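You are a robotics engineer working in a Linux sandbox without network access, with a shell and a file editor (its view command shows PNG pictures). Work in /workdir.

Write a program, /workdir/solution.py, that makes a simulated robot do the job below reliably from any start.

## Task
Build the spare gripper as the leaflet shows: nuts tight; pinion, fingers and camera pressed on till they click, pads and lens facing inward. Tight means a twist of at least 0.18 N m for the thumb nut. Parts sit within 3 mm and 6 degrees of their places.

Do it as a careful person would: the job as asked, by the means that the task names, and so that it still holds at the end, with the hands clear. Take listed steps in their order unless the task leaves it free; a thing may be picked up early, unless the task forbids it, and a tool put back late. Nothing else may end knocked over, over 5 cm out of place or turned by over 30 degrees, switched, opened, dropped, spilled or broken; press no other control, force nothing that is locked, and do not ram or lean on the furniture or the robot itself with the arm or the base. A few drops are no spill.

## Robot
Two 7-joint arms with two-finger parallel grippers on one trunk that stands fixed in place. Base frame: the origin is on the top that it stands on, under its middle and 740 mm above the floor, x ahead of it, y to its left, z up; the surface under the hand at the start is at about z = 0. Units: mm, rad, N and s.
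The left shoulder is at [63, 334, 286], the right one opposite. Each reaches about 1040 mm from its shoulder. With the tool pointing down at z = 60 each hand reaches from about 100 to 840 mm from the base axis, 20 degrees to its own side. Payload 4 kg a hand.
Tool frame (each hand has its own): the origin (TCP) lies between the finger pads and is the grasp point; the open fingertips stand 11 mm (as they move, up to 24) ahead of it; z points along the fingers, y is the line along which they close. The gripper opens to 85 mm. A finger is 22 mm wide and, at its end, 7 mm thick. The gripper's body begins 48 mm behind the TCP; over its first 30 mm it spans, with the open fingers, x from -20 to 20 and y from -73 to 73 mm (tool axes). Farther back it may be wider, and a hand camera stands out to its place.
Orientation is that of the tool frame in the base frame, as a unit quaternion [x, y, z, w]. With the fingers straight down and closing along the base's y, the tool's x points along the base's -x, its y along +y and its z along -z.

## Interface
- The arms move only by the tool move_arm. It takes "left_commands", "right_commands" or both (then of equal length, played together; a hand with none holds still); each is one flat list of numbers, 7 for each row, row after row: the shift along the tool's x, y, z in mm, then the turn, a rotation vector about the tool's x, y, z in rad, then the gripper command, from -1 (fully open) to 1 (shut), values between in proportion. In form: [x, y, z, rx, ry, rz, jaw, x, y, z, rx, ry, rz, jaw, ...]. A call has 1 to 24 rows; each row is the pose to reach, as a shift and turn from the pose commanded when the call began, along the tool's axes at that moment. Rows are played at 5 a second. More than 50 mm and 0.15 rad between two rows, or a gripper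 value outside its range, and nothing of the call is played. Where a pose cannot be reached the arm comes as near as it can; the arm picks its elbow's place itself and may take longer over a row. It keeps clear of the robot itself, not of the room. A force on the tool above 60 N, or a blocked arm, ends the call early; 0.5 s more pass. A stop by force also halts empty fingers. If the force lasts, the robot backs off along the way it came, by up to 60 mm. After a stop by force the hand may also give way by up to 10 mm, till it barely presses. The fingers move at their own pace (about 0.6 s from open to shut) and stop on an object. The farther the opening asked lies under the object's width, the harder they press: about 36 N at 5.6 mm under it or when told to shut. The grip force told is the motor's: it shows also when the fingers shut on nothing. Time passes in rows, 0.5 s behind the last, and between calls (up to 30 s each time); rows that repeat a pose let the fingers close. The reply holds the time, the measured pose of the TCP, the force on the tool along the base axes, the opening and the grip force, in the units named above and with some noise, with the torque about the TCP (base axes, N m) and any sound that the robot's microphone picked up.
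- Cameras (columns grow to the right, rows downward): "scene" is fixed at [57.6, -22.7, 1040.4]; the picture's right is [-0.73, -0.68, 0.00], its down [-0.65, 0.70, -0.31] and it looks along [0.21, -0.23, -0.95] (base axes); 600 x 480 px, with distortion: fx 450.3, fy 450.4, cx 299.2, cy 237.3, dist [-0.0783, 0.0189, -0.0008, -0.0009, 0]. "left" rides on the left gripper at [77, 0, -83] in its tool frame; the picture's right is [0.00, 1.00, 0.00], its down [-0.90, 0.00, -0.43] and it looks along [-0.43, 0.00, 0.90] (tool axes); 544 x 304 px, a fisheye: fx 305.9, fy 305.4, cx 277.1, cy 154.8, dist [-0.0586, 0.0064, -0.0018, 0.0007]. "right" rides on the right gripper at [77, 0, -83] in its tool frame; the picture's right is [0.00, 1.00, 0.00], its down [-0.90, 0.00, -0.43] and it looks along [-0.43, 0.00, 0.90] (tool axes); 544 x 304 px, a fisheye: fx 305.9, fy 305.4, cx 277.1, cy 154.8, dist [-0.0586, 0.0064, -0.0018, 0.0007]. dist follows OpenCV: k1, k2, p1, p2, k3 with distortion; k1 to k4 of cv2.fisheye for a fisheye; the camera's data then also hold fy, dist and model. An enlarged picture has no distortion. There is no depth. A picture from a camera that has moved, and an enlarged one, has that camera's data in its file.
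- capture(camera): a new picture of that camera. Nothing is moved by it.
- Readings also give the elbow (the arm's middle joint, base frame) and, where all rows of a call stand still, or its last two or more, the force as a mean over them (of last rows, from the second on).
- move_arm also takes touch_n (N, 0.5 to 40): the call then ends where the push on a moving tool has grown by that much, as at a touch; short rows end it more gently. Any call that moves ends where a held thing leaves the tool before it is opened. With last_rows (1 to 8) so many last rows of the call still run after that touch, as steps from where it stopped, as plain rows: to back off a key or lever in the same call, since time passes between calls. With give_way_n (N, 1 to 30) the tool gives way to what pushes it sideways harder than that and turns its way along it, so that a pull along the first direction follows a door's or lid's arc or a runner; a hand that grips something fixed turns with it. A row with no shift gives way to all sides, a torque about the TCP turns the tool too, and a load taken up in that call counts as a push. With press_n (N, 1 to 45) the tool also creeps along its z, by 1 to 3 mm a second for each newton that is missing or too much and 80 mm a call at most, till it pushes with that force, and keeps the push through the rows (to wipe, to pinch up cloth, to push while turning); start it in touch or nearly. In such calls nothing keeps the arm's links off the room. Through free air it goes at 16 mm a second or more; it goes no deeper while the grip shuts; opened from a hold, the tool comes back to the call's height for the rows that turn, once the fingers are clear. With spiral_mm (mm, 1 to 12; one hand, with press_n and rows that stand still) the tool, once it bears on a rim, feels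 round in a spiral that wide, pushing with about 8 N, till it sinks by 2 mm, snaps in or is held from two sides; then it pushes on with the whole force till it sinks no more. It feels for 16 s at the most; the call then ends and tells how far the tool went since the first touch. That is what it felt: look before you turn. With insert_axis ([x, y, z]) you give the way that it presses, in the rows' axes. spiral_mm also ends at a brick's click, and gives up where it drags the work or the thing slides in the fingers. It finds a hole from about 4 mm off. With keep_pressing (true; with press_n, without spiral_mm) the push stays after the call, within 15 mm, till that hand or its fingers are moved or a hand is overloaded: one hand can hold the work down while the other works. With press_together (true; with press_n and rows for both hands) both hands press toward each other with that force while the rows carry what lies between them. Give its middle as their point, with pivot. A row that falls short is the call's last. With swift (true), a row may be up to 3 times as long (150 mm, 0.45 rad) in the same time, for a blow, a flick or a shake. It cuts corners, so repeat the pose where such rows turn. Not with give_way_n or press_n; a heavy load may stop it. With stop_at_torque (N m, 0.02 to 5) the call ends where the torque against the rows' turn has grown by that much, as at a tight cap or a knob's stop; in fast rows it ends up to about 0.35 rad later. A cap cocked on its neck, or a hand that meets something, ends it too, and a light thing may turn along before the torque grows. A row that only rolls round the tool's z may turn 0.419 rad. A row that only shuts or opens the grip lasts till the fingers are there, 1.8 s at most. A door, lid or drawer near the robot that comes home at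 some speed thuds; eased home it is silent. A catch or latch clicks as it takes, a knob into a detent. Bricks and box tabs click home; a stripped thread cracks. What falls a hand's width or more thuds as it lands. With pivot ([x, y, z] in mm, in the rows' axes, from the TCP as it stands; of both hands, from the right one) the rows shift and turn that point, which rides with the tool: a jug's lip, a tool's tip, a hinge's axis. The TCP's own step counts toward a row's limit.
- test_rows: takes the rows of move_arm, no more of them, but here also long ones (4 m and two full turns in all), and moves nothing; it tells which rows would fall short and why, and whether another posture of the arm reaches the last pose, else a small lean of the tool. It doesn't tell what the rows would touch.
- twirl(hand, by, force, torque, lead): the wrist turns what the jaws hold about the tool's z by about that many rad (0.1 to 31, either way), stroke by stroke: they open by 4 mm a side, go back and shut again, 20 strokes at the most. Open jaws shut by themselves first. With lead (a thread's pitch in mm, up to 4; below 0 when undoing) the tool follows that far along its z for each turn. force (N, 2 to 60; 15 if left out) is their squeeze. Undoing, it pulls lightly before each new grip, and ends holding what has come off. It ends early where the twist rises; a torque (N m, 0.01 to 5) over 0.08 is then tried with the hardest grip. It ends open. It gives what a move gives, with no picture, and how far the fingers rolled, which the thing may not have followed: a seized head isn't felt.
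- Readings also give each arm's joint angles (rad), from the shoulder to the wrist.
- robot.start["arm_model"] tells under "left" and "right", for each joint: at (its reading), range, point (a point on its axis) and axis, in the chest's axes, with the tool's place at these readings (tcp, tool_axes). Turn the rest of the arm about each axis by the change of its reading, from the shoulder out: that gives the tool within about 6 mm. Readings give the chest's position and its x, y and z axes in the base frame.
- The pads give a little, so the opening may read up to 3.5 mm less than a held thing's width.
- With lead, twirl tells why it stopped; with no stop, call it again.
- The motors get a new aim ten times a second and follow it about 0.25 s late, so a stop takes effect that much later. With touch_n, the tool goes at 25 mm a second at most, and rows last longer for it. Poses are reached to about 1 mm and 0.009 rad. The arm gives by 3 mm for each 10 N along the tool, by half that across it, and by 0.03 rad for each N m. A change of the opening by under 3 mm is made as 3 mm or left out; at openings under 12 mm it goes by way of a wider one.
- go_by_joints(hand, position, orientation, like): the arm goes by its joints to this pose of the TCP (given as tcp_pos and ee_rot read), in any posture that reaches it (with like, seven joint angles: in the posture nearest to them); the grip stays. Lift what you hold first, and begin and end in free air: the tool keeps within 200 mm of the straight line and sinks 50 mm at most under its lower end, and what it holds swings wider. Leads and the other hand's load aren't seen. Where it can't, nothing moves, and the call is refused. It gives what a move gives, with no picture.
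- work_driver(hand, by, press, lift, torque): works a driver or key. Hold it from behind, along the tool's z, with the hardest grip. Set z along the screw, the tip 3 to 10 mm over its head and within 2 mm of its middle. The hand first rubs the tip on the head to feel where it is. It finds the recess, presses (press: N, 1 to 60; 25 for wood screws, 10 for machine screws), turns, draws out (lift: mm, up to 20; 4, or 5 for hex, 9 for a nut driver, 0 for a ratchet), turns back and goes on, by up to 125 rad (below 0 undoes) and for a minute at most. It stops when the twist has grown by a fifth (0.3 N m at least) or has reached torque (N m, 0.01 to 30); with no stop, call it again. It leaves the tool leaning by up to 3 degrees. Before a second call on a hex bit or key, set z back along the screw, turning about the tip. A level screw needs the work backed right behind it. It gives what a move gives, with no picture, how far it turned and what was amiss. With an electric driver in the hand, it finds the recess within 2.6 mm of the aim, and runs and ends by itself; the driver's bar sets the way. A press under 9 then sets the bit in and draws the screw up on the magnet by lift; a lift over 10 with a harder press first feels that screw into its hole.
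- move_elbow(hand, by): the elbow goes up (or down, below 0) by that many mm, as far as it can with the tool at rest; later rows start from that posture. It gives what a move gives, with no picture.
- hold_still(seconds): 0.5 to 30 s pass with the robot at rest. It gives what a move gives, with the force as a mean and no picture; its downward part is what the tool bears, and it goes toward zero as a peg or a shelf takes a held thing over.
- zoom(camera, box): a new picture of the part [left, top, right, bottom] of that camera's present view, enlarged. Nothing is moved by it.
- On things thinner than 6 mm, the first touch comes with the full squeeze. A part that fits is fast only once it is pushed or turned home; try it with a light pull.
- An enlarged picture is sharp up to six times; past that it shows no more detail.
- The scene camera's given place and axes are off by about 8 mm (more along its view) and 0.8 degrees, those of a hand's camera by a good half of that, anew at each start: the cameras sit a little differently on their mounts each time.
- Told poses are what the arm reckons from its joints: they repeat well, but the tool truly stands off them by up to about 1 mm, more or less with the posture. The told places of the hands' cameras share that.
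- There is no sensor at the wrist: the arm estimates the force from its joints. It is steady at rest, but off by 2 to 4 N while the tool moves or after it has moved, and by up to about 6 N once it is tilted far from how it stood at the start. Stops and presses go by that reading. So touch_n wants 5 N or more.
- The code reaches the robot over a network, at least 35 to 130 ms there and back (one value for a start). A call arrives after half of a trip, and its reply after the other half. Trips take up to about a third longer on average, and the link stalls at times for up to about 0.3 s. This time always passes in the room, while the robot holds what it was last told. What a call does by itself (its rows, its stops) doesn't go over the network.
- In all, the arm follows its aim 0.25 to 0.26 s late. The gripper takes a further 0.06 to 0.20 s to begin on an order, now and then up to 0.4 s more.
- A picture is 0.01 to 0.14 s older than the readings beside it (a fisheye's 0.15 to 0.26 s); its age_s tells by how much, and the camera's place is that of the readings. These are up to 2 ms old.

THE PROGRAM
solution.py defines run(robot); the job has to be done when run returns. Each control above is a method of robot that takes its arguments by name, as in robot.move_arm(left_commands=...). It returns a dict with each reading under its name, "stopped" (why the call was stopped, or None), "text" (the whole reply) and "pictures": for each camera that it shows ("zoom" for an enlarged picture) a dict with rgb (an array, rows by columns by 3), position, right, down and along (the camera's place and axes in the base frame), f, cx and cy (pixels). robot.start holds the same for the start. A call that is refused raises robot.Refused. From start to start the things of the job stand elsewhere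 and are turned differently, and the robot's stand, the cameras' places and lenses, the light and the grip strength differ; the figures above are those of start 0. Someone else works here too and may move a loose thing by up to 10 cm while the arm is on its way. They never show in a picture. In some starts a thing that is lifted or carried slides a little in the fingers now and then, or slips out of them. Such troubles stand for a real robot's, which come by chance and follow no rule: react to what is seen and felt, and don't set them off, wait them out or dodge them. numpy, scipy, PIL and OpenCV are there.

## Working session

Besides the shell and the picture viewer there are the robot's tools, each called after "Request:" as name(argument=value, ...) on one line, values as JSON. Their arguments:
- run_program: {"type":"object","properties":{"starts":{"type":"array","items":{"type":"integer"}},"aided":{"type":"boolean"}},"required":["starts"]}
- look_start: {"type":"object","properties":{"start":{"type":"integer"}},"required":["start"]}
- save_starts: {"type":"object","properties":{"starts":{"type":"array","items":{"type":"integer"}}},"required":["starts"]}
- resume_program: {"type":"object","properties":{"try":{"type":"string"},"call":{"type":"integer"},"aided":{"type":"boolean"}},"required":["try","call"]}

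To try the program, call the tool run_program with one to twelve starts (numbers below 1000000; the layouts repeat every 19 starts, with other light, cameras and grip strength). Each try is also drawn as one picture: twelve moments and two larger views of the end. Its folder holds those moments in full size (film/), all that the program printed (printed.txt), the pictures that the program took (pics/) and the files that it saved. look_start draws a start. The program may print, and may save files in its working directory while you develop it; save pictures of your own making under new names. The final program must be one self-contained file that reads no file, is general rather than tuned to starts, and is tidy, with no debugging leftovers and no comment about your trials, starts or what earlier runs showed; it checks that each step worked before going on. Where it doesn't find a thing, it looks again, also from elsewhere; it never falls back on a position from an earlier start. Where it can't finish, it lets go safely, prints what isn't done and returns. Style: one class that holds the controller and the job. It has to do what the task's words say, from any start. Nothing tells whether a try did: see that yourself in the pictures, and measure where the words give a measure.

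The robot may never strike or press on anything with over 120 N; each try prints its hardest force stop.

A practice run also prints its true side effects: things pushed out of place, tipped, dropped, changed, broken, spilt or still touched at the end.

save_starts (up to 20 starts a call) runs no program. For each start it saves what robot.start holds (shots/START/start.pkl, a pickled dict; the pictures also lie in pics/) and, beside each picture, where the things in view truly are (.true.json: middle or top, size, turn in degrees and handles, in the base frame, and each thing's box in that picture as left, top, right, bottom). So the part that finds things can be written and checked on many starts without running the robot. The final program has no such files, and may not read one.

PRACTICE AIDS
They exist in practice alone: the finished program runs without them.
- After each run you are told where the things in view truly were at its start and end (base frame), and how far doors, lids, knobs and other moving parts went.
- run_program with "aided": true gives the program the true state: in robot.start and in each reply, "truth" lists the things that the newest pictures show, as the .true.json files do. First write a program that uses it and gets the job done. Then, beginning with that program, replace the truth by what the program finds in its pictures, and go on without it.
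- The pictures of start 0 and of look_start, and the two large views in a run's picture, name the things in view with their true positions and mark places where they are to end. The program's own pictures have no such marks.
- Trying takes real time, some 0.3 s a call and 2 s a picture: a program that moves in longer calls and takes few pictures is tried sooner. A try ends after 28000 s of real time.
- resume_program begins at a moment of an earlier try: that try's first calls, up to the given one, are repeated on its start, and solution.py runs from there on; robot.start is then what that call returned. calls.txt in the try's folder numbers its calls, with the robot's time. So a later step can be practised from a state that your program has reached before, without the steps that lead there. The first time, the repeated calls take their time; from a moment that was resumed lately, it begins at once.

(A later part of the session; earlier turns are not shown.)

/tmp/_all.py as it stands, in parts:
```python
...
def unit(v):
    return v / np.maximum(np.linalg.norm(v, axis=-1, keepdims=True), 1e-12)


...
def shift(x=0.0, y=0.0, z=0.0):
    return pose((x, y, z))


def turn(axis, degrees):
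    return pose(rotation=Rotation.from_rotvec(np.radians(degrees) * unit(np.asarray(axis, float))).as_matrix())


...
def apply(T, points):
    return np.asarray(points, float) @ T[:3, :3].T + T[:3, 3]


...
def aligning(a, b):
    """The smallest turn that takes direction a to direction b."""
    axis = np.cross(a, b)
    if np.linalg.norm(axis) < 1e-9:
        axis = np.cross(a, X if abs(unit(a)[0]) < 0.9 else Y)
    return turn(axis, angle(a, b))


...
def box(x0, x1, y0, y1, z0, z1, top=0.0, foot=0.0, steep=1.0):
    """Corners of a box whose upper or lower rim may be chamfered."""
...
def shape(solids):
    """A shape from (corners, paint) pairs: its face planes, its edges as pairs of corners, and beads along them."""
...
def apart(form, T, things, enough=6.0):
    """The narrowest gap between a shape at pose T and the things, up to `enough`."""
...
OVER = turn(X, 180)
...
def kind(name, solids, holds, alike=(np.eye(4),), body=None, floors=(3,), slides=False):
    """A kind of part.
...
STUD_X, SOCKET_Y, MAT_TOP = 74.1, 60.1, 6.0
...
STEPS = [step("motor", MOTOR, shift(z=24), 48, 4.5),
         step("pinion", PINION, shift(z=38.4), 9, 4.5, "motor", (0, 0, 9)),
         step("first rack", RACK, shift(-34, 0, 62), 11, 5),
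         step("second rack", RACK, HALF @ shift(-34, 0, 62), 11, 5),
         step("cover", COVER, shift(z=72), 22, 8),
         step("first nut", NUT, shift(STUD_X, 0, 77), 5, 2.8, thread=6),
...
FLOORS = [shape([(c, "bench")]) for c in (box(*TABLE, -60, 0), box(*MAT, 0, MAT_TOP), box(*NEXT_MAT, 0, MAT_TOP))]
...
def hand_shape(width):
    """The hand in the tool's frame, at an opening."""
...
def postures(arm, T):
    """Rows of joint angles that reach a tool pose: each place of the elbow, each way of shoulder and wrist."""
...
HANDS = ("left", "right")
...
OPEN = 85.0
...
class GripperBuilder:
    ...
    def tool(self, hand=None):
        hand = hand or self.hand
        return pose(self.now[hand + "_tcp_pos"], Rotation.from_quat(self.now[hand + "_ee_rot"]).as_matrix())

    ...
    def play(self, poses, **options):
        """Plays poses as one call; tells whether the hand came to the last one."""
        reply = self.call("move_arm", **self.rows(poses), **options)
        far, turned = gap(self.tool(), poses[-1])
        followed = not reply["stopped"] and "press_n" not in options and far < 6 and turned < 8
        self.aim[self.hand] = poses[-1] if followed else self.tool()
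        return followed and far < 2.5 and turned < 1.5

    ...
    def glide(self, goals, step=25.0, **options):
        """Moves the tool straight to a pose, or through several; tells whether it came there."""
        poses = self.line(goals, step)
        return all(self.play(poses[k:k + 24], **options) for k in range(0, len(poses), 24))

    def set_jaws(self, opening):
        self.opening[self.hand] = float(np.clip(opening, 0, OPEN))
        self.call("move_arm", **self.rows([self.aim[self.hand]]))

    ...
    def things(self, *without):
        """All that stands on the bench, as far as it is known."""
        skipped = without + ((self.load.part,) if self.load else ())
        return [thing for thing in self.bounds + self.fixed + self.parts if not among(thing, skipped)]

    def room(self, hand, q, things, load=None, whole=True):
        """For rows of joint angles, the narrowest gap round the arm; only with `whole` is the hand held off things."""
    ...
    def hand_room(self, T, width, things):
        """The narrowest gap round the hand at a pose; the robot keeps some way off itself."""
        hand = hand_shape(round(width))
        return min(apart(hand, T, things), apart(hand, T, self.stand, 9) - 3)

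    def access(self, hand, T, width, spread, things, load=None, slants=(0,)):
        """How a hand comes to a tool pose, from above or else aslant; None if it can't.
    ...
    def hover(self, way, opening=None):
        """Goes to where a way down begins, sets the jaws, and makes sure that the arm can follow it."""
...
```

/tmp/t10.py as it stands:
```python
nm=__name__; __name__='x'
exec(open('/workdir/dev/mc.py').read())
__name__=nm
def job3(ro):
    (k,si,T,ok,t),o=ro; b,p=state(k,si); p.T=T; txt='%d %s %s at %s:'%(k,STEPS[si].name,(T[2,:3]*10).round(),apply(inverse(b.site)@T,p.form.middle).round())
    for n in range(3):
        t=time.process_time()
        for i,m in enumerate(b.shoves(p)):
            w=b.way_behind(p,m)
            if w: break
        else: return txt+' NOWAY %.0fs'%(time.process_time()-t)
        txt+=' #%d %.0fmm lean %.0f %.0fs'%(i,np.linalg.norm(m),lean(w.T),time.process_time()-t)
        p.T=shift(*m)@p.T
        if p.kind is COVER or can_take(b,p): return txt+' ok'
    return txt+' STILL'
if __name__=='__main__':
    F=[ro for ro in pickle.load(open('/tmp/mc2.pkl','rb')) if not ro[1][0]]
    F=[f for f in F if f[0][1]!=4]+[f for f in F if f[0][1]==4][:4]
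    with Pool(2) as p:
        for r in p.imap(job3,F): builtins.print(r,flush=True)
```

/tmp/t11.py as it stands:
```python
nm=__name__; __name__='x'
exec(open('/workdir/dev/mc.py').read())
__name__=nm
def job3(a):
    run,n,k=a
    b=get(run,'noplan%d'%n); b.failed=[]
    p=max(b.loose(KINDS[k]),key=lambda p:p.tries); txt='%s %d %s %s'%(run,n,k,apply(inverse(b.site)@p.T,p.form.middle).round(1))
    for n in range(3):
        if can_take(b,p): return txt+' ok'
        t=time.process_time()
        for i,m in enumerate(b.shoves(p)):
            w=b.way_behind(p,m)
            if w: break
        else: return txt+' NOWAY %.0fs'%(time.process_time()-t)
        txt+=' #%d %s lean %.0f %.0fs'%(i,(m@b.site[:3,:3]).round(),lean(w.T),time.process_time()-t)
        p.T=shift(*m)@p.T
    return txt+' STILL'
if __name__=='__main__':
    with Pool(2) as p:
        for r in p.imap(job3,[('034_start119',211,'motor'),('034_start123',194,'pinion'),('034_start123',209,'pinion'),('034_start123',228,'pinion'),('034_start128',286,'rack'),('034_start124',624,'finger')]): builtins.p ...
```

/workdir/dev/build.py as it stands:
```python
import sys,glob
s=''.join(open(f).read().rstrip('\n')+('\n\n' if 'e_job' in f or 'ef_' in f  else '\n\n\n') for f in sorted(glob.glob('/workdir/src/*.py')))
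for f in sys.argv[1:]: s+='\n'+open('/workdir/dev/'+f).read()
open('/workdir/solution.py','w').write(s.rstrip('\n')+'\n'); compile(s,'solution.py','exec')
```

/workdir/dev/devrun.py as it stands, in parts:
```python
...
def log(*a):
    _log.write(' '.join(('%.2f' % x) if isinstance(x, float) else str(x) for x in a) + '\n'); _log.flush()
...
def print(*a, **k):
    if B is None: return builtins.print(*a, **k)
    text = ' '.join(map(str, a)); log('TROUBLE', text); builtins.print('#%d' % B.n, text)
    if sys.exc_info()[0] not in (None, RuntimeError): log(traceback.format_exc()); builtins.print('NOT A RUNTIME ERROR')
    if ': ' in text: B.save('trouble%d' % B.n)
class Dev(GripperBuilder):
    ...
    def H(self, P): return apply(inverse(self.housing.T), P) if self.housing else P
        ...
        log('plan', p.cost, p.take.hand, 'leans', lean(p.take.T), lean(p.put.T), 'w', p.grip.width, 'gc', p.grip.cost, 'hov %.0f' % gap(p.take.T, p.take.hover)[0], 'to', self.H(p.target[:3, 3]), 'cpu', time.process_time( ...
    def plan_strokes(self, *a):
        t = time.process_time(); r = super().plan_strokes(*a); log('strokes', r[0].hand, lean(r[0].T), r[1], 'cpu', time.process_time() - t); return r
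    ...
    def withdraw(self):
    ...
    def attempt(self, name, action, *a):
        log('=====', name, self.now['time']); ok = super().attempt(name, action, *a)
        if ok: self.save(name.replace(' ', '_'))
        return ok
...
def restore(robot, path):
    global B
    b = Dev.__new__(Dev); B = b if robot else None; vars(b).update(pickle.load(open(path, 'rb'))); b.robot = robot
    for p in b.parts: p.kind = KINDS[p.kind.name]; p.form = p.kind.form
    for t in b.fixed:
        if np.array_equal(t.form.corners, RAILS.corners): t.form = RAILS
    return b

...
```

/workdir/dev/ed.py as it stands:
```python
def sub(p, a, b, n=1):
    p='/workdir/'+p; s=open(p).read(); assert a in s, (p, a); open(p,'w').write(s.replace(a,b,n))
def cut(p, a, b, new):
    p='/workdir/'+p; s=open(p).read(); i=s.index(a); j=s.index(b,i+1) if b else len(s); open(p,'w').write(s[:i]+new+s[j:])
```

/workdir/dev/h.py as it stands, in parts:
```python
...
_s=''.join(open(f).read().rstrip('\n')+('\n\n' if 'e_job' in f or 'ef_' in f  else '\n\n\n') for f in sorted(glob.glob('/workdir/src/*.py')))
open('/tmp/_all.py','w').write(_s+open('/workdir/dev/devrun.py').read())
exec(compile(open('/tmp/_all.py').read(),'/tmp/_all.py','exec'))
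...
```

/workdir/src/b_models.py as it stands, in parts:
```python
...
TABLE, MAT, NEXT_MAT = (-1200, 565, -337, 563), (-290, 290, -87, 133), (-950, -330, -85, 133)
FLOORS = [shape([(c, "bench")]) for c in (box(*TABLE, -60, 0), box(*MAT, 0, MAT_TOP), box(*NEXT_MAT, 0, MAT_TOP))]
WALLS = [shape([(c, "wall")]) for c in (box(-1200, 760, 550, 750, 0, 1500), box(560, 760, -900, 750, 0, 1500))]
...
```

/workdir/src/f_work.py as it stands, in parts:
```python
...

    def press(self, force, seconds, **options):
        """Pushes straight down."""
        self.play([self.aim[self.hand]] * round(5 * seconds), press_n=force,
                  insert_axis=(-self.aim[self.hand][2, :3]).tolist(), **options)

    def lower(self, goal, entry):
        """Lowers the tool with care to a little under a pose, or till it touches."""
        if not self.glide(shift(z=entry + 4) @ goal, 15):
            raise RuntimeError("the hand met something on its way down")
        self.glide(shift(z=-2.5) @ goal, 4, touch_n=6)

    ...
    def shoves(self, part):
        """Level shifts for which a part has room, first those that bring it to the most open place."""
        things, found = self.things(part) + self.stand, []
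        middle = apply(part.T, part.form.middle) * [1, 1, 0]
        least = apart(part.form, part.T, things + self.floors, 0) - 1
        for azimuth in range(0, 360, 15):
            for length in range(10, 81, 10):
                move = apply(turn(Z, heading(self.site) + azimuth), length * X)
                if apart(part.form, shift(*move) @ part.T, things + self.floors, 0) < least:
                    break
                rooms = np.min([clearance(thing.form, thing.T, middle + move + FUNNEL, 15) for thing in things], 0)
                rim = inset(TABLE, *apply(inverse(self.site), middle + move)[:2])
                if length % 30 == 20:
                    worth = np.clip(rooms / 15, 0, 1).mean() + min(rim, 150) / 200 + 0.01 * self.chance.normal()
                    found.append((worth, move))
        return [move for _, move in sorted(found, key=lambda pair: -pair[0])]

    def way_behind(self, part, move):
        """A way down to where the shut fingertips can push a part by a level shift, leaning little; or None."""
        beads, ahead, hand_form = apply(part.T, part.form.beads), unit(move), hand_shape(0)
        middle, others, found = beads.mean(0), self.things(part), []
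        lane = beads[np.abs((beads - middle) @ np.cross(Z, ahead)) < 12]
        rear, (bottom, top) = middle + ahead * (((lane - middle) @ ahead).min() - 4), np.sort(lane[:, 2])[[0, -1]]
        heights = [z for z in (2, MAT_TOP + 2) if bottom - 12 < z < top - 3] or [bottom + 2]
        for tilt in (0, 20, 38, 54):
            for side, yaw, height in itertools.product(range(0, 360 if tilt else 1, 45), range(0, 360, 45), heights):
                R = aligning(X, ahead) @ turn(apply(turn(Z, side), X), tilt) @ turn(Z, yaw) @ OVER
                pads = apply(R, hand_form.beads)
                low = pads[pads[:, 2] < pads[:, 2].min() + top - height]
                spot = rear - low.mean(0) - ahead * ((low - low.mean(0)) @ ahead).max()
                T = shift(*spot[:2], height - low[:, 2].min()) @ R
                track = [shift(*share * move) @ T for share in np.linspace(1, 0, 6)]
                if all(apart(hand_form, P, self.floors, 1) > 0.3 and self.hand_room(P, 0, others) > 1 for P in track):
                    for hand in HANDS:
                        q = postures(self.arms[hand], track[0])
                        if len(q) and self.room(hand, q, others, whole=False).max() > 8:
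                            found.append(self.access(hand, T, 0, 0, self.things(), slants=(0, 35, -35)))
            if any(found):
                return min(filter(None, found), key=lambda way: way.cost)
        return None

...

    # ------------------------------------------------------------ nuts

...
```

```bash
cd /workdir; cat dev/ed.py; python - <<'E'
s=open('src/f_work.py').read()
a=s.index("    def way_behind(self, part, move):"); b=s.index("    # ------------------------------------------------------------ nuts")
new='''    def way_to_shove(self, part, move, on_top):
        """A way down to where the shut fingertips stand behind a part or over its top, to shift it; or None."""
        beads, ahead, hand_form = apply(part.T, part.form.beads), unit(move), hand_shape(0)
        middle, others, found = beads.mean(0), self.things(part), []
        lane = beads[np.abs((beads - middle) @ np.cross(Z, ahead)) < 12]
        rear, (bottom, top) = middle + ahead * (((lane - middle) @ ahead).min() - 4), np.sort(lane[:, 2])[[0, -1]]
        heights = [z for z in (2, MAT_TOP + 2) if bottom - 12 < z < top - 3] or [bottom + 2]
        if on_top:
            crest = lane[np.abs((lane - middle) @ ahead) < 8, 2].max()
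            heights = [crest + 3] if crest - bottom < 1.2 * np.ptp(lane @ ahead) else []
        for tilt in (0, 20, 38, 54):
            for side, yaw, height in itertools.product(range(0, 360 if tilt else 1, 45), range(0, 360, 45), heights):
                R = aligning(X, ahead) @ turn(apply(turn(Z, side), X), tilt) @ turn(Z, yaw) @ OVER
                pads = apply(R, hand_form.beads)
                low = pads[pads[:, 2] < pads[:, 2].min() + (0.5 if on_top else top - height)]
                spot = (middle if on_top else rear - ahead * ((low - low.mean(0)) @ ahead).max()) - low.mean(0)
                T = shift(*spot[:2], height - low[:, 2].min()) @ R
                track = [shift(*share * move) @ T for share in np.linspace(1, 0, 6)]
                if all(apart(hand_form, P, self.floors, 1) > 0.3 and self.hand_room(P, 0, others) > 1 for P in track):
                    for hand in HANDS:
                        q = postures(self.arms[hand], track[0])
                        if len(q) and self.room(hand, q, others, whole=False).max() > 8:
                            found.append(self.access(hand, T, 0, 0, self.things(), slants=(0, 35, -35)))
            if any(found):
                return min(filter(None, found), key=lambda way: way.cost)
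        return None

    def shove(self, part):
        """Pushes or draws a part toward more open room with the shut fingertips; tells whether there was a way to."""
        for move, on_top in itertools.product(self.shoves(part), (False, True)):
            way = self.way_to_shove(part, move, on_top)
            if way:
                self.hover(way, 0)
                if not (self.glide(way.near) and self.glide([way.over, way.T], 5, touch_n=10)):
                    raise RuntimeError(f"the hand met something near the {part.kind.name}")
                if on_top:
                    self.glide(shift(z=-5) @ way.T, 3, touch_n=6)
                    self.press(6, 0.8, move)
                else:
                    self.glide(shift(*move) @ way.T, 3, touch_n=10)
                part.T = shift(*(self.tool() - way.T)[:2, 3]) @ part.T
                self.glide([shift(z=5 * on_top) @ self.aim[self.hand], shift(z=5 * on_top) @ way.T, way.over, way.hover], 15)
                self.set_jaws(OPEN)
                return True
        return False

'''
s=s[:a]+new+s[b:]
open('src/f_work.py','w').write(s)
E
grep -n "self.press(" src/*.py
```

```text
def sub(p, a, b, n=1):
    p='/workdir/'+p; s=open(p).read(); assert a in s, (p, a); open(p,'w').write(s.replace(a,b,n))
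def cut(p, a, b, new):
    p='/workdir/'+p; s=open(p).read(); i=s.index(a); j=s.index(b,i+1) if b else len(s); open(p,'w').write(s[:i]+new+s[j:])
src/f_work.py:143:                    self.press(8, 1.6, **options)
src/f_work.py:171:            self.press(force, 1.2)
src/f_work.py:234:                    self.press(6, 0.8, move)
```

```bash
cd /workdir; export OMP_NUM_THREADS=1 OPENBLAS_NUM_THREADS=1; python - <<'E'
exec(open('dev/ed.py').read())
sub('src/f_work.py','''                    self.press(6, 0.8, move)
''','''                    self.press(6, 0.8)
                    self.press(6, 4.8, move)
''')
sub('src/f_work.py','''[shift(z=5 * on_top) @ self.aim[self.hand], shift(z=5 * on_top) @ way.T, way.over, way.hover], 15)''','''[shift(z=6 * on_top) @ self.aim[self.hand], way.T, way.over, way.hover], 15)''')
cut('src/f_work.py','    def press(self','    def lower','''    def press(self, force, seconds, move=np.zeros(3), **options):
        """Pushes straight down, standing still or through a level shift."""
        start = self.aim[self.hand]
        self.play([shift(*share * move) @ start for share in np.linspace(0, 1, round(5 * seconds))], press_n=force,
                  insert_axis=(-start[2, :3]).tolist(), **options)

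''')
for f in ('/tmp/t10.py','/tmp/t11.py'):
    s=open(f).read()
    s=s.replace("for i,m in enumerate(b.shoves(p)):","for i,(m,ot) in enumerate(itertools.product(b.shoves(p),(False,True))):").replace("b.way_behind(p,m)","b.way_to_shove(p,m,ot)")
    open(f,'w').write(s)
E
timeout 560 python /tmp/t11.py
```

```text
034_start119 211 motor [-318.8   -4.6   19.4] ok
034_start123 194 pinion [-307.6  -43.4    6.2] #1 [57. 57. -0.] lean 54 1s #1 [ 0. 80.  0.] lean 0 0s #1 [50.  0. -0.] lean 0 0s STILL
034_start123 209 pinion [-307.3  -42.9    6.9] #1 [21. 77.  0.] lean 38 1s #1 [35. 35. -0.] lean 0 1s #1 [19.  5. -0.] lean 0 0s STILL
034_start123 228 pinion [-307.3  -42.7    6.8] #1 [57. 57. -0.] lean 54 1s #1 [57. 57. -0.] lean 0 0s #1 [40. 69. -0.] lean 0 1s STILL
034_start128 286 rack [-39.7 112.8  14.7] ok
034_start124 624 finger [ 57.7 -81.1  16.9] #1 [ 69. -40.  -0.] lean 0 1s ok
```

```bash
cd /workdir; export OMP_NUM_THREADS=1 OPENBLAS_NUM_THREADS=1; python - <<'E'
exec(open('dev/ed.py').read())
sub('src/b_models.py','''FLOORS = [shape([(c, "bench")]) for c in (box(*TABLE, -60, 0), box(*MAT, 0, MAT_TOP), box(*NEXT_MAT, 0, MAT_TOP))]''','''FLOORS = [shape([(box(*area, -60, top), "bench")]) for area, top in ((TABLE, 0), (MAT, MAT_TOP), (NEXT_MAT, MAT_TOP))]''')
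E
timeout 280 python /tmp/t11.py; timeout 280 python /tmp/t10.py
```

```text
034_start119 211 motor [-318.8   -4.6   19.4] ok
034_start123 194 pinion [-307.6  -43.4    6.2] #1 [57. 57. -0.] lean 54 1s #1 [ 0. 80.  0.] lean 0 0s #1 [50.  0. -0.] lean 0 0s STILL
034_start123 209 pinion [-307.3  -42.9    6.9] #1 [21. 77.  0.] lean 38 1s #1 [35. 35. -0.] lean 0 0s #1 [19.  5. -0.] lean 0 0s STILL
034_start123 228 pinion [-307.3  -42.7    6.8] #1 [57. 57. -0.] lean 54 1s #1 [57. 57. -0.] lean 0 0s #1 [40. 69. -0.] lean 0 1s STILL
034_start128 286 rack [-39.7 112.8  14.7] ok
034_start124 624 finger [ 57.7 -81.1  16.9] #1 [ 69. -40.  -0.] lean 0 1s ok
2 camera [ 0.  0. 10.] at [265.  51.  21.]: #0 80mm lean 38 1s ok
5 pinion [-10.   2.   0.] at [ -83. -144.   13.]: #82 20mm lean 54 37s ok
6 first nut [10.  3.  0.] at [-158.  -86.   19.]: #70 20mm lean 54 39s ok
8 second finger [-10.  -0.   0.] at [  -3. -231.   11.]: #5 80mm lean 54 5s ok
9 pinion [-0. -0. 10.] at [-317.  -20.    4.]: #1 80mm lean 20 1s #1 20mm lean 0 0s #1 20mm lean 0 1s STILL
10 first nut [10.  3. -0.] at [ -27. -170.   13.]: #9 50mm lean 54 7s ok
11 first nut [ 6. -1.  8.] at [-141. -165.   11.]: #70 20mm lean 54 39s #1 80mm lean 54 2s ok
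15 first finger [  0. -10.  -0.] at [-104.  132.   16.]: #1 80mm lean 0 2s ok
16 first nut [ -0.   0. -10.] at [-54. -63.  14.]: #1 80mm lean 0 1s ok
16 bracket [ 0. 10.  0.] at [114. -39.  10.]: #1 80mm lean 20 2s ok
17 second nut [  0.   0. -10.] at [-220. -106.    8.]: #34 80mm lean 54 22s ok
18 camera [-0. -0. 10.] at [  87. -188.   15.]: #1 80mm lean 20 2s ok
2 second nut [ 0.  0. 10.] at [-316.  -29.    8.]: #0 80mm lean 54 1s ok
4 second finger [ 0. 10. -0.] at [-64. -62.  16.]: #1 80mm lean 0 1s ok
9 pinion [-10.   2.  -0.] at [-167.   -7.   19.]: #1 80mm lean 20 1s ok
13 second nut [ -0.   0. -10.] at [-192.  -28.   14.]: #88 20mm lean 54 45s ok
18 first nut [ 6. -1.  8.] at [-170.   60.   17.]: #0 80mm lean 54 1s ok
2 second nut [ 6. -1.  8.] at [-302.    9.   11.]: #0 80mm lean 20 0s ok
13 second nut [10.  3.  0.] at [-246.  -30.   19.]: #84 20mm lean 38 37s ok
18 first nut [ 0. -0. 10.] at [-269.  -38.   14.]: #5 80mm lean 20 3s ok
18 first finger [10.  0. -3.] at [-115.   69.   13.]: #1 80mm lean 0 1s ok
2 second nut [ 6. -1.  8.] at [-321.   15.   11.]: #1 80mm lean 20 1s ok
5 second finger [  0. -10.  -0.] at [-118.    9.   16.]: #1 80mm lean 0 1s ok
6 first nut [ 6. -1.  8.] at [-122.    2.   17.]: #0 80mm lean 0 0s ok
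6 first finger [  0. -10.  -0.] at [ 34. 256.  10.]: #1 80mm lean 0 1s ok
8 camera [-10.   0.   0.] at [ -1. -71.  25.]: #1 80mm lean 0 1s ok
9 pinion [-10.   2.  -0.] at [-264.  -45.   19.]: #104 20mm lean 54 43s NOWAY 62s
10 pinion [-10.   2.  -0.] at [-271. -103.   13.]: #74 20mm lean 54 42s #1 80mm lean 38 2s ok
```

```bash
cd /workdir; export OMP_NUM_THREADS=1 OPENBLAS_NUM_THREADS=1; grep -n "apart(.*, 0)" src/*.py; python - <<'E'
exec(open('dev/ed.py').read())
sub('src/f_work.py','''least = apart(part.form, part.T, things + self.floors, 0) - 1''','''least = apart(part.form, part.T, things + self.floors, 0.1) - 1''')
sub('src/f_work.py','''things + self.floors, 0) < least''','''things + self.floors, 0.1) < least''')
E
timeout 200 python /tmp/t11.py; timeout 370 python /tmp/t10.py
```

```text
src/f_work.py:185:        least = apart(part.form, part.T, things + self.floors, 0) - 1
src/f_work.py:189:                if apart(part.form, shift(*move) @ part.T, things + self.floors, 0) < least:
034_start119 211 motor [-318.8   -4.6   19.4] ok
034_start123 194 pinion [-307.6  -43.4    6.2] #1 [ 0. 80.  0.] lean 54 1s ok
034_start123 209 pinion [-307.3  -42.9    6.9] #1 [ 0. 80.  0.] lean 54 1s ok
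034_start123 228 pinion [-307.3  -42.7    6.8] #1 [ 0. 50.  0.] lean 54 1s ok
034_start128 286 rack [-39.7 112.8  14.7] ok
034_start124 624 finger [ 57.7 -81.1  16.9] #1 [ 69. -40.  -0.] lean 0 1s ok
2 camera [ 0.  0. 10.] at [265.  51.  21.]: #0 80mm lean 38 1s ok
5 pinion [-10.   2.   0.] at [ -83. -144.   13.]: #66 20mm lean 54 30s ok
6 first nut [10.  3.  0.] at [-158.  -86.   19.]: #70 20mm lean 54 41s ok
8 second finger [-10.  -0.   0.] at [  -3. -231.   11.]: #5 80mm lean 54 5s ok
9 pinion [-0. -0. 10.] at [-317.  -20.    4.]: #1 50mm lean 20 1s ok
10 first nut [10.  3. -0.] at [ -27. -170.   13.]: #21 50mm lean 54 15s ok
11 first nut [ 6. -1.  8.] at [-141. -165.   11.]: #60 20mm lean 54 35s #1 80mm lean 54 2s ok
15 first finger [  0. -10.  -0.] at [-104.  132.   16.]: #0 80mm lean 0 1s ok
16 first nut [ -0.   0. -10.] at [-54. -63.  14.]: #1 80mm lean 0 1s ok
16 bracket [ 0. 10.  0.] at [114. -39.  10.]: #0 80mm lean 20 1s ok
17 second nut [  0.   0. -10.] at [-220. -106.    8.]: #32 80mm lean 54 23s ok
18 camera [-0. -0. 10.] at [  87. -188.   15.]: #1 80mm lean 20 2s ok
2 second nut [ 0.  0. 10.] at [-316.  -29.    8.]: #1 50mm lean 20 1s ok
4 second finger [ 0. 10. -0.] at [-64. -62.  16.]: #0 80mm lean 20 1s ok
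9 pinion [-10.   2.  -0.] at [-167.   -7.   19.]: #1 80mm lean 20 1s ok
13 second nut [ -0.   0. -10.] at [-192.  -28.   14.]: #78 20mm lean 54 44s ok
18 first nut [ 6. -1.  8.] at [-170.   60.   17.]: #0 80mm lean 54 1s ok
2 second nut [ 6. -1.  8.] at [-302.    9.   11.]: #0 20mm lean 20 1s #0 50mm lean 20 1s #0 50mm lean 20 1s STILL
13 second nut [10.  3.  0.] at [-246.  -30.   19.]: #76 20mm lean 38 38s ok
18 first nut [ 0. -0. 10.] at [-269.  -38.   14.]: #5 80mm lean 20 4s ok
18 first finger [10.  0. -3.] at [-115.   69.   13.]: #0 80mm lean 0 0s ok
2 second nut [ 6. -1.  8.] at [-321.   15.   11.]: #1 20mm lean 20 1s #0 50mm lean 20 1s ok
5 second finger [  0. -10.  -0.] at [-118.    9.   16.]: #1 80mm lean 0 1s ok
6 first nut [ 6. -1.  8.] at [-122.    2.   17.]: #1 80mm lean 0 1s ok
6 first finger [  0. -10.  -0.] at [ 34. 256.  10.]: #1 50mm lean 0 1s ok
8 camera [-10.   0.   0.] at [ -1. -71.  25.]: #1 80mm lean 0 2s ok
9 pinion [-10.   2.  -0.] at [-264.  -45.   19.]: NOWAY 37s
10 pinion [-10.   2.  -0.] at [-271. -103.   13.]: #64 20mm lean 54 43s #1 80mm lean 38 2s ok
13 pinion [ 0.  0. 10.] at [-165.  -52.   10.]: NOWAY 34s
17 first finger [ -0. -10.  -0.] at [-14. 102.  16.]: #1 80mm lean 0 2s ok
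18 second finger [-10.   0.   0.] at [35. 87. 17.]: #1 80mm lean 0 2s ok
3 cover [ 0. 10.  0.] at [194. 127.  34.]: #1 80mm lean 0 1s ok
5 cover [-0. 10.  0.] at [194.  98.  34.]: #0 80mm lean 20 1s ok
12 cover [-0. 10. -0.] at [143.  49.  34.]: #0 80mm lean 20 1s ok
14 cover [-0. 10.  0.] at [209.  90.  34.]: #1 80mm lean 0 1s ok
```

```bash
cd /workdir; cat > dev/x4.py <<'E'
def main(robot):
    import glob
    fs = [f for f in glob.glob('/workdir/runs/034_start*/noplan*.pkl') + glob.glob('/workdir/runs/034_start*/trouble*.pkl')]
    def dist(f):
        n = pickle.load(open(f, 'rb'))['now']
        return np.abs(np.array(n['right_joint angles'] + n['left_joint angles']) - (robot.start['right_joint angles'] + robot.start['left_joint angles'])).sum() + abs(n['time'] - robot.start['time']) / 100
    f = min(fs, key=dist); builtins.print(f, dist(f))
    b = restore(robot, f); b.now.update(robot.start); b.floors = [Record(form=form, T=b.floors[0].T) for form in FLOORS]
    b.troubled = False
    step = next(st for st in STEPS if st.name not in b.placed)
    builtins.print(step.name, b.attempt(step.name, b.do, step))
    b.withdraw()
E
python - <<'E'
exec(open('dev/ed.py').read())
sub('dev/devrun.py','''    def plan_strokes(self, *a):''','''    def shove(self, part):
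        log('SHOVE', part.kind.name, self.H(apply(part.T, part.form.middle))); r = super().shove(part); log('SHOVED', r, self.H(apply(part.T, part.form.middle))); builtins.print('#%d shove' % self.n, part.kind.name, r); return r
    def plan_strokes(self, *a):''')
E
python dev/build.py devrun.py x4.py; ls runs/034_start{119,123,124,128}/*.pkl
```

```text
runs/034_start119/clearing_the_hands.pkl
runs/034_start119/getting_ready.pkl
runs/034_start119/noplan211.pkl
runs/034_start119/noplan226.pkl
runs/034_start119/noplan242.pkl
runs/034_start119/noplan256.pkl
runs/034_start119/noplan272.pkl
runs/034_start119/noplan290.pkl
runs/034_start119/trouble143.pkl
runs/034_start119/trouble196.pkl
runs/034_start119/trouble211.pkl
runs/034_start119/trouble226.pkl
runs/034_start119/trouble242.pkl
runs/034_start119/trouble256.pkl
runs/034_start119/trouble272.pkl
runs/034_start119/trouble290.pkl
runs/034_start119/trouble295.pkl
runs/034_start123/clearing_the_hands.pkl
runs/034_start123/getting_ready.pkl
runs/034_start123/motor.pkl
runs/034_start123/noplan194.pkl
runs/034_start123/noplan209.pkl
runs/034_start123/noplan228.pkl
runs/034_start123/noplan253.pkl
runs/034_start123/noplan271.pkl
runs/034_start123/noplan294.pkl
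runs/034_start123/noplan318.pkl
runs/034_start123/trouble170.pkl
runs/034_start123/trouble194.pkl
runs/034_start123/trouble209.pkl
runs/034_start123/trouble228.pkl
runs/034_start123/trouble253.pkl
runs/034_start123/trouble271.pkl
runs/034_start123/trouble294.pkl
runs/034_start123/trouble318.pkl
runs/034_start123/trouble325.pkl
runs/034_start123/trouble80.pkl
runs/034_start124/bracket.pkl
runs/034_start124/camera.pkl
runs/034_start124/clearing_the_hands.pkl
runs/034_start124/cover.pkl
runs/034_start124/first_finger.pkl
runs/034_start124/first_nut.pkl
runs/034_start124/first_rack.pkl
runs/034_start124/getting_ready.pkl
runs/034_start124/motor.pkl
runs/034_start124/noplan624.pkl
runs/034_start124/noplan636.pkl
runs/034_start124/noplan648.pkl
runs/034_start124/pinion.pkl
runs/034_start124/second_finger.pkl
runs/034_start124/second_nut.pkl
runs/034_start124/second_rack.pkl
runs/034_start124/trouble624.pkl
runs/034_start124/trouble636.pkl
runs/034_start124/trouble648.pkl
runs/034_start128/clearing_the_hands.pkl
runs/034_start128/first_rack.pkl
runs/034_start128/getting_ready.pkl
runs/034_start128/motor.pkl
runs/034_start128/noplan239.pkl
runs/034_start128/noplan286.pkl
runs/034_start128/noplan298.pkl
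runs/034_start128/noplan319.pkl
runs/034_start128/noplan331.pkl
runs/034_start128/noplan353.pkl
runs/034_start128/noplan365.pkl
runs/034_start128/noplan386.pkl
runs/034_start128/noplan398.pkl
runs/034_start128/pinion.pkl
runs/034_start128/trouble162.pkl
runs/034_start128/trouble227.pkl
runs/034_start128/trouble239.pkl
runs/034_start128/trouble286.pkl
runs/034_start128/trouble298.pkl
runs/034_start128/trouble319.pkl
runs/034_start128/trouble331.pkl
runs/034_start128/trouble353.pkl
runs/034_start128/trouble365.pkl
runs/034_start128/trouble386.pkl
runs/034_start128/trouble398.pkl
runs/034_start128/trouble404.pkl
```

Request:
resume_program(try="034_start123", call=194, aided=true)

```text
start 123: the program ran to its end; ended at 557 s after 71 calls; force stops 0; side effects: none; picture: runs/037_start123/film.png
truly, at the start (base frame, mm): servo motor middle [256.0, 198.0, 23.0], turned -152.0 degrees; toothed rack middle [457.0, 13.0, 16.0], turned -40.0 degrees; toothed rack middle [155.0, 206.0, 19.0], turned 106.0 degrees; slotted cover middle [422.0, -158.0, 21.0], turned -45.0 degrees; camera bracket middle [401.0, -250.0, 47.0], turned -45.0 degrees; thumb nut middle [91.0, -161.0, 8.0], turned -52.0 degrees; gripper finger middle [339.0, 47.0, 10.0], turned -113.0 degrees; thumb nut middle [98.0, 38.0, 14.0], turned 46.0 degrees; gripper finger middle [545.0, -97.0, 10.0], turned 50.0 degrees; brass pinion middle [-28.0, 87.0, 8.0], turned -69.0 degrees; wrist camera middle [527.0, -279.0, 15.0], turned -48.0 degrees; gripper leaflet middle [476.0, 211.0, 133.0], turned -41.0 degrees; gripper housing middle [226.0, -85.0, 47.0], turned -45.0 degrees
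truly, at the end (base frame, mm): servo motor middle [217.0, -94.0, 47.0], turned 135.0 degrees; toothed rack middle [457.0, 13.0, 16.0], turned -40.0 degrees; toothed rack middle [155.0, 206.0, 19.0], turned 106.0 degrees; slotted cover middle [422.0, -158.0, 21.0], turned -45.0 degrees; camera bracket middle [401.0, -250.0, 47.0], turned -45.0 degrees; thumb nut middle [91.0, -161.0, 8.0], turned -52.0 degrees; gripper finger middle [339.0, 47.0, 10.0], turned -113.0 degrees; thumb nut middle [98.0, 38.0, 14.0], turned 46.0 degrees; gripper finger middle [545.0, -97.0, 10.0], turned 50.0 degrees; brass pinion middle [217.0, -94.0, 67.0], turned -52.0 degrees; wrist camera middle [527.0, -279.0, 15.0], turned -48.0 degrees; stand leaflet middle [100.0, 665.0, 133.0], turned -45.0 degrees
/workdir/runs/034_start123/noplan194.pkl 0.000999999999999659
#216 shove pinion True
pinion True
```

Request:
resume_program(try="034_start119", call=211, aided=true)

```text
start 119: the program ran to its end; ended at 855 s after 173 calls; force stops 0; side effects: none; picture: runs/038_start119/film.png
truly, at the start (base frame, mm): servo motor middle [225.0, -158.0, 29.0], turned -106.0 degrees; toothed rack middle [381.0, -181.0, 16.0], turned -80.0 degrees; toothed rack middle [359.0, -470.0, 17.0], turned -45.0 degrees; slotted cover middle [267.0, -669.0, 21.0], turned -98.0 degrees; camera bracket middle [207.0, -710.0, 47.0], turned -90.0 degrees; thumb nut middle [378.0, -322.0, 8.0], turned -86.0 degrees; gripper finger middle [-4.0, -667.0, 10.0], turned -7.0 degrees; thumb nut middle [22.0, -503.0, 8.0], turned -150.0 degrees; gripper finger middle [172.0, -303.0, 16.0], turned 154.0 degrees; brass pinion middle [59.0, -413.0, 5.0], turned -27.0 degrees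; wrist camera middle [376.0, -590.0, 15.0], turned -91.0 degrees; stand leaflet middle [641.0, 150.0, 133.0], turned -90.0 degrees; small peg board middle [212.0, -109.0, 79.0], turned 180.0 degrees; hexagon plug middle [251.0, -62.0, 18.0], turned -90.0 degrees; hexagon plug middle [251.0, -2.0, 18.0], turned -90.0 degrees; gripper leaflet middle [590.0, -429.0, 133.0], turned -106.0 degrees
truly, at the end (base frame, mm): servo motor middle [187.0, -470.0, 47.0], turned 90.0 degrees; toothed rack middle [381.0, -181.0, 16.0], turned -80.0 degrees; toothed rack middle [359.0, -470.0, 17.0], turned -45.0 degrees; slotted cover middle [267.0, -669.0, 21.0], turned -98.0 degrees; camera bracket middle [207.0, -710.0, 47.0], turned -90.0 degrees; thumb nut middle [378.0, -322.0, 8.0], turned -86.0 degrees; gripper finger middle [-4.0, -667.0, 10.0], turned -7.0 degrees; thumb nut middle [22.0, -503.0, 8.0], turned -150.0 degrees; gripper finger middle [172.0, -303.0, 16.0], turned 154.0 degrees; brass pinion middle [59.0, -413.0, 5.0], turned -27.0 degrees; wrist camera middle [376.0, -590.0, 15.0], turned -91.0 degrees; stand gusset middle [262.0, 415.0, 59.0], turned -90.0 degrees; stand upright middle [215.0, 363.0, 13.0], turned -90.0 degrees; stand upright middle [210.0, 304.0, 13.0], turned -90.0 degrees; stand gusset middle [152.0, 415.0, 59.0], turned -90.0 degrees
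/workdir/runs/034_start119/noplan211.pkl 0.0010000000000002273
#267 motor: the motor did not come up with the hand
motor True
```

Request:
resume_program(try="034_start128", call=286, aided=true)

```text
start 128: the program ran to its end; ended at 668 s after 70 calls; force stops 0; side effects: none; picture: runs/039_start128/film.png
truly, at the start (base frame, mm): servo motor middle [466.0, -159.0, 23.0], turned -30.0 degrees; toothed rack middle [452.0, 55.0, 16.0], turned -4.0 degrees; toothed rack middle [443.0, 207.0, 16.0], turned -65.0 degrees; slotted cover middle [313.0, -260.0, 21.0], turned -90.0 degrees; camera bracket middle [257.0, -310.0, 47.0], turned -90.0 degrees; thumb nut middle [401.0, -43.0, 8.0], turned 89.0 degrees; gripper finger middle [200.0, -392.0, 10.0], turned -164.0 degrees; thumb nut middle [57.0, 123.0, 8.0], turned 83.0 degrees; gripper finger middle [147.0, -149.0, 15.0], turned 14.0 degrees; brass pinion middle [77.0, -70.0, 5.0], turned -143.0 degrees; wrist camera middle [226.0, -250.0, 21.0], turned 56.0 degrees; gripper leaflet middle [617.0, -129.0, 133.0], turned -90.0 degrees; gripper housing middle [249.0, -70.0, 47.0], turned -90.0 degrees
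truly, at the end (base frame, mm): servo motor middle [237.0, -70.0, 47.0], turned -90.0 degrees; toothed rack middle [245.0, -70.0, 78.0], turned 90.0 degrees; toothed rack middle [229.0, -70.0, 78.0], turned -90.0 degrees; slotted cover middle [313.0, -260.0, 21.0], turned -90.0 degrees; camera bracket middle [257.0, -310.0, 47.0], turned -90.0 degrees; thumb nut middle [401.0, -43.0, 8.0], turned 89.0 degrees; gripper finger middle [200.0, -392.0, 10.0], turned -164.0 degrees; thumb nut middle [57.0, 123.0, 8.0], turned 83.0 degrees; gripper finger middle [147.0, -149.0, 15.0], turned 14.0 degrees; brass pinion middle [237.0, -70.0, 67.0], turned 173.0 degrees; wrist camera middle [226.0, -250.0, 21.0], turned 56.0 degrees; small peg board middle [262.0, 291.0, 79.0], turned 180.0 degrees; stand foot middle [246.0, 550.0, 21.0], turned -90.0 degrees; hexagon plug middle [211.0, 398.0, 18.0], turned -90.0 degrees; hexagon plug middle [301.0, 398.0, 18.0], turned -90.0 degrees; hexagon plug middle [211.0, 338.0, 18.0], turned -90.0 degrees
/workdir/runs/034_start128/noplan286.pkl 0.004000000000000909
second rack True
```

Request:
resume_program(try="034_start124", call=624, aided=true)

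```text
start 124: the program ran to its end; ended at 1479 s after 133 calls; force stops 0; side effects: none; picture: runs/040_start124/film.png
truly, at the start (base frame, mm): servo motor middle [256.0, 54.0, 23.0], turned -147.0 degrees; toothed rack middle [24.0, -101.0, 21.0], turned 37.0 degrees; toothed rack middle [133.0, 122.0, 22.0], turned 51.0 degrees; slotted cover middle [434.0, -236.0, 21.0], turned -45.0 degrees; camera bracket middle [401.0, -320.0, 47.0], turned -45.0 degrees; thumb nut middle [-32.0, -197.0, 8.0], turned -104.0 degrees; gripper finger middle [200.0, -263.0, 16.0], turned 4.0 degrees; thumb nut middle [62.0, -242.0, 8.0], turned -139.0 degrees; gripper finger middle [361.0, -367.0, 16.0], turned 89.0 degrees; brass pinion middle [-66.0, -58.0, 5.0], turned 69.0 degrees; wrist camera middle [309.0, -98.0, 21.0], turned -84.0 degrees; gripper leaflet middle [445.0, 88.0, 133.0], turned -42.0 degrees; gripper housing middle [226.0, -156.0, 47.0], turned -45.0 degrees
truly, at the end (base frame, mm): toothed rack middle [223.0, -158.0, 78.0], turned 135.0 degrees; slotted cover middle [218.0, -164.0, 75.0], turned -45.0 degrees; camera bracket middle [401.0, -320.0, 47.0], turned -45.0 degrees; thumb nut middle [165.0, -112.0, 85.0], turned -131.0 degrees; gripper finger middle [241.0, -188.0, 112.0], turned 135.0 degrees; thumb nut middle [269.0, -217.0, 85.0], turned 169.0 degrees; gripper finger middle [193.0, -141.0, 112.0], turned -45.0 degrees; wrist camera middle [309.0, -98.0, 21.0], turned -84.0 degrees; stand leaflet middle [100.0, 594.0, 133.0], turned -45.0 degrees
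/workdir/runs/034_start124/noplan624.pkl 0.0009999999999990906
#645 shove finger True
second finger True
```

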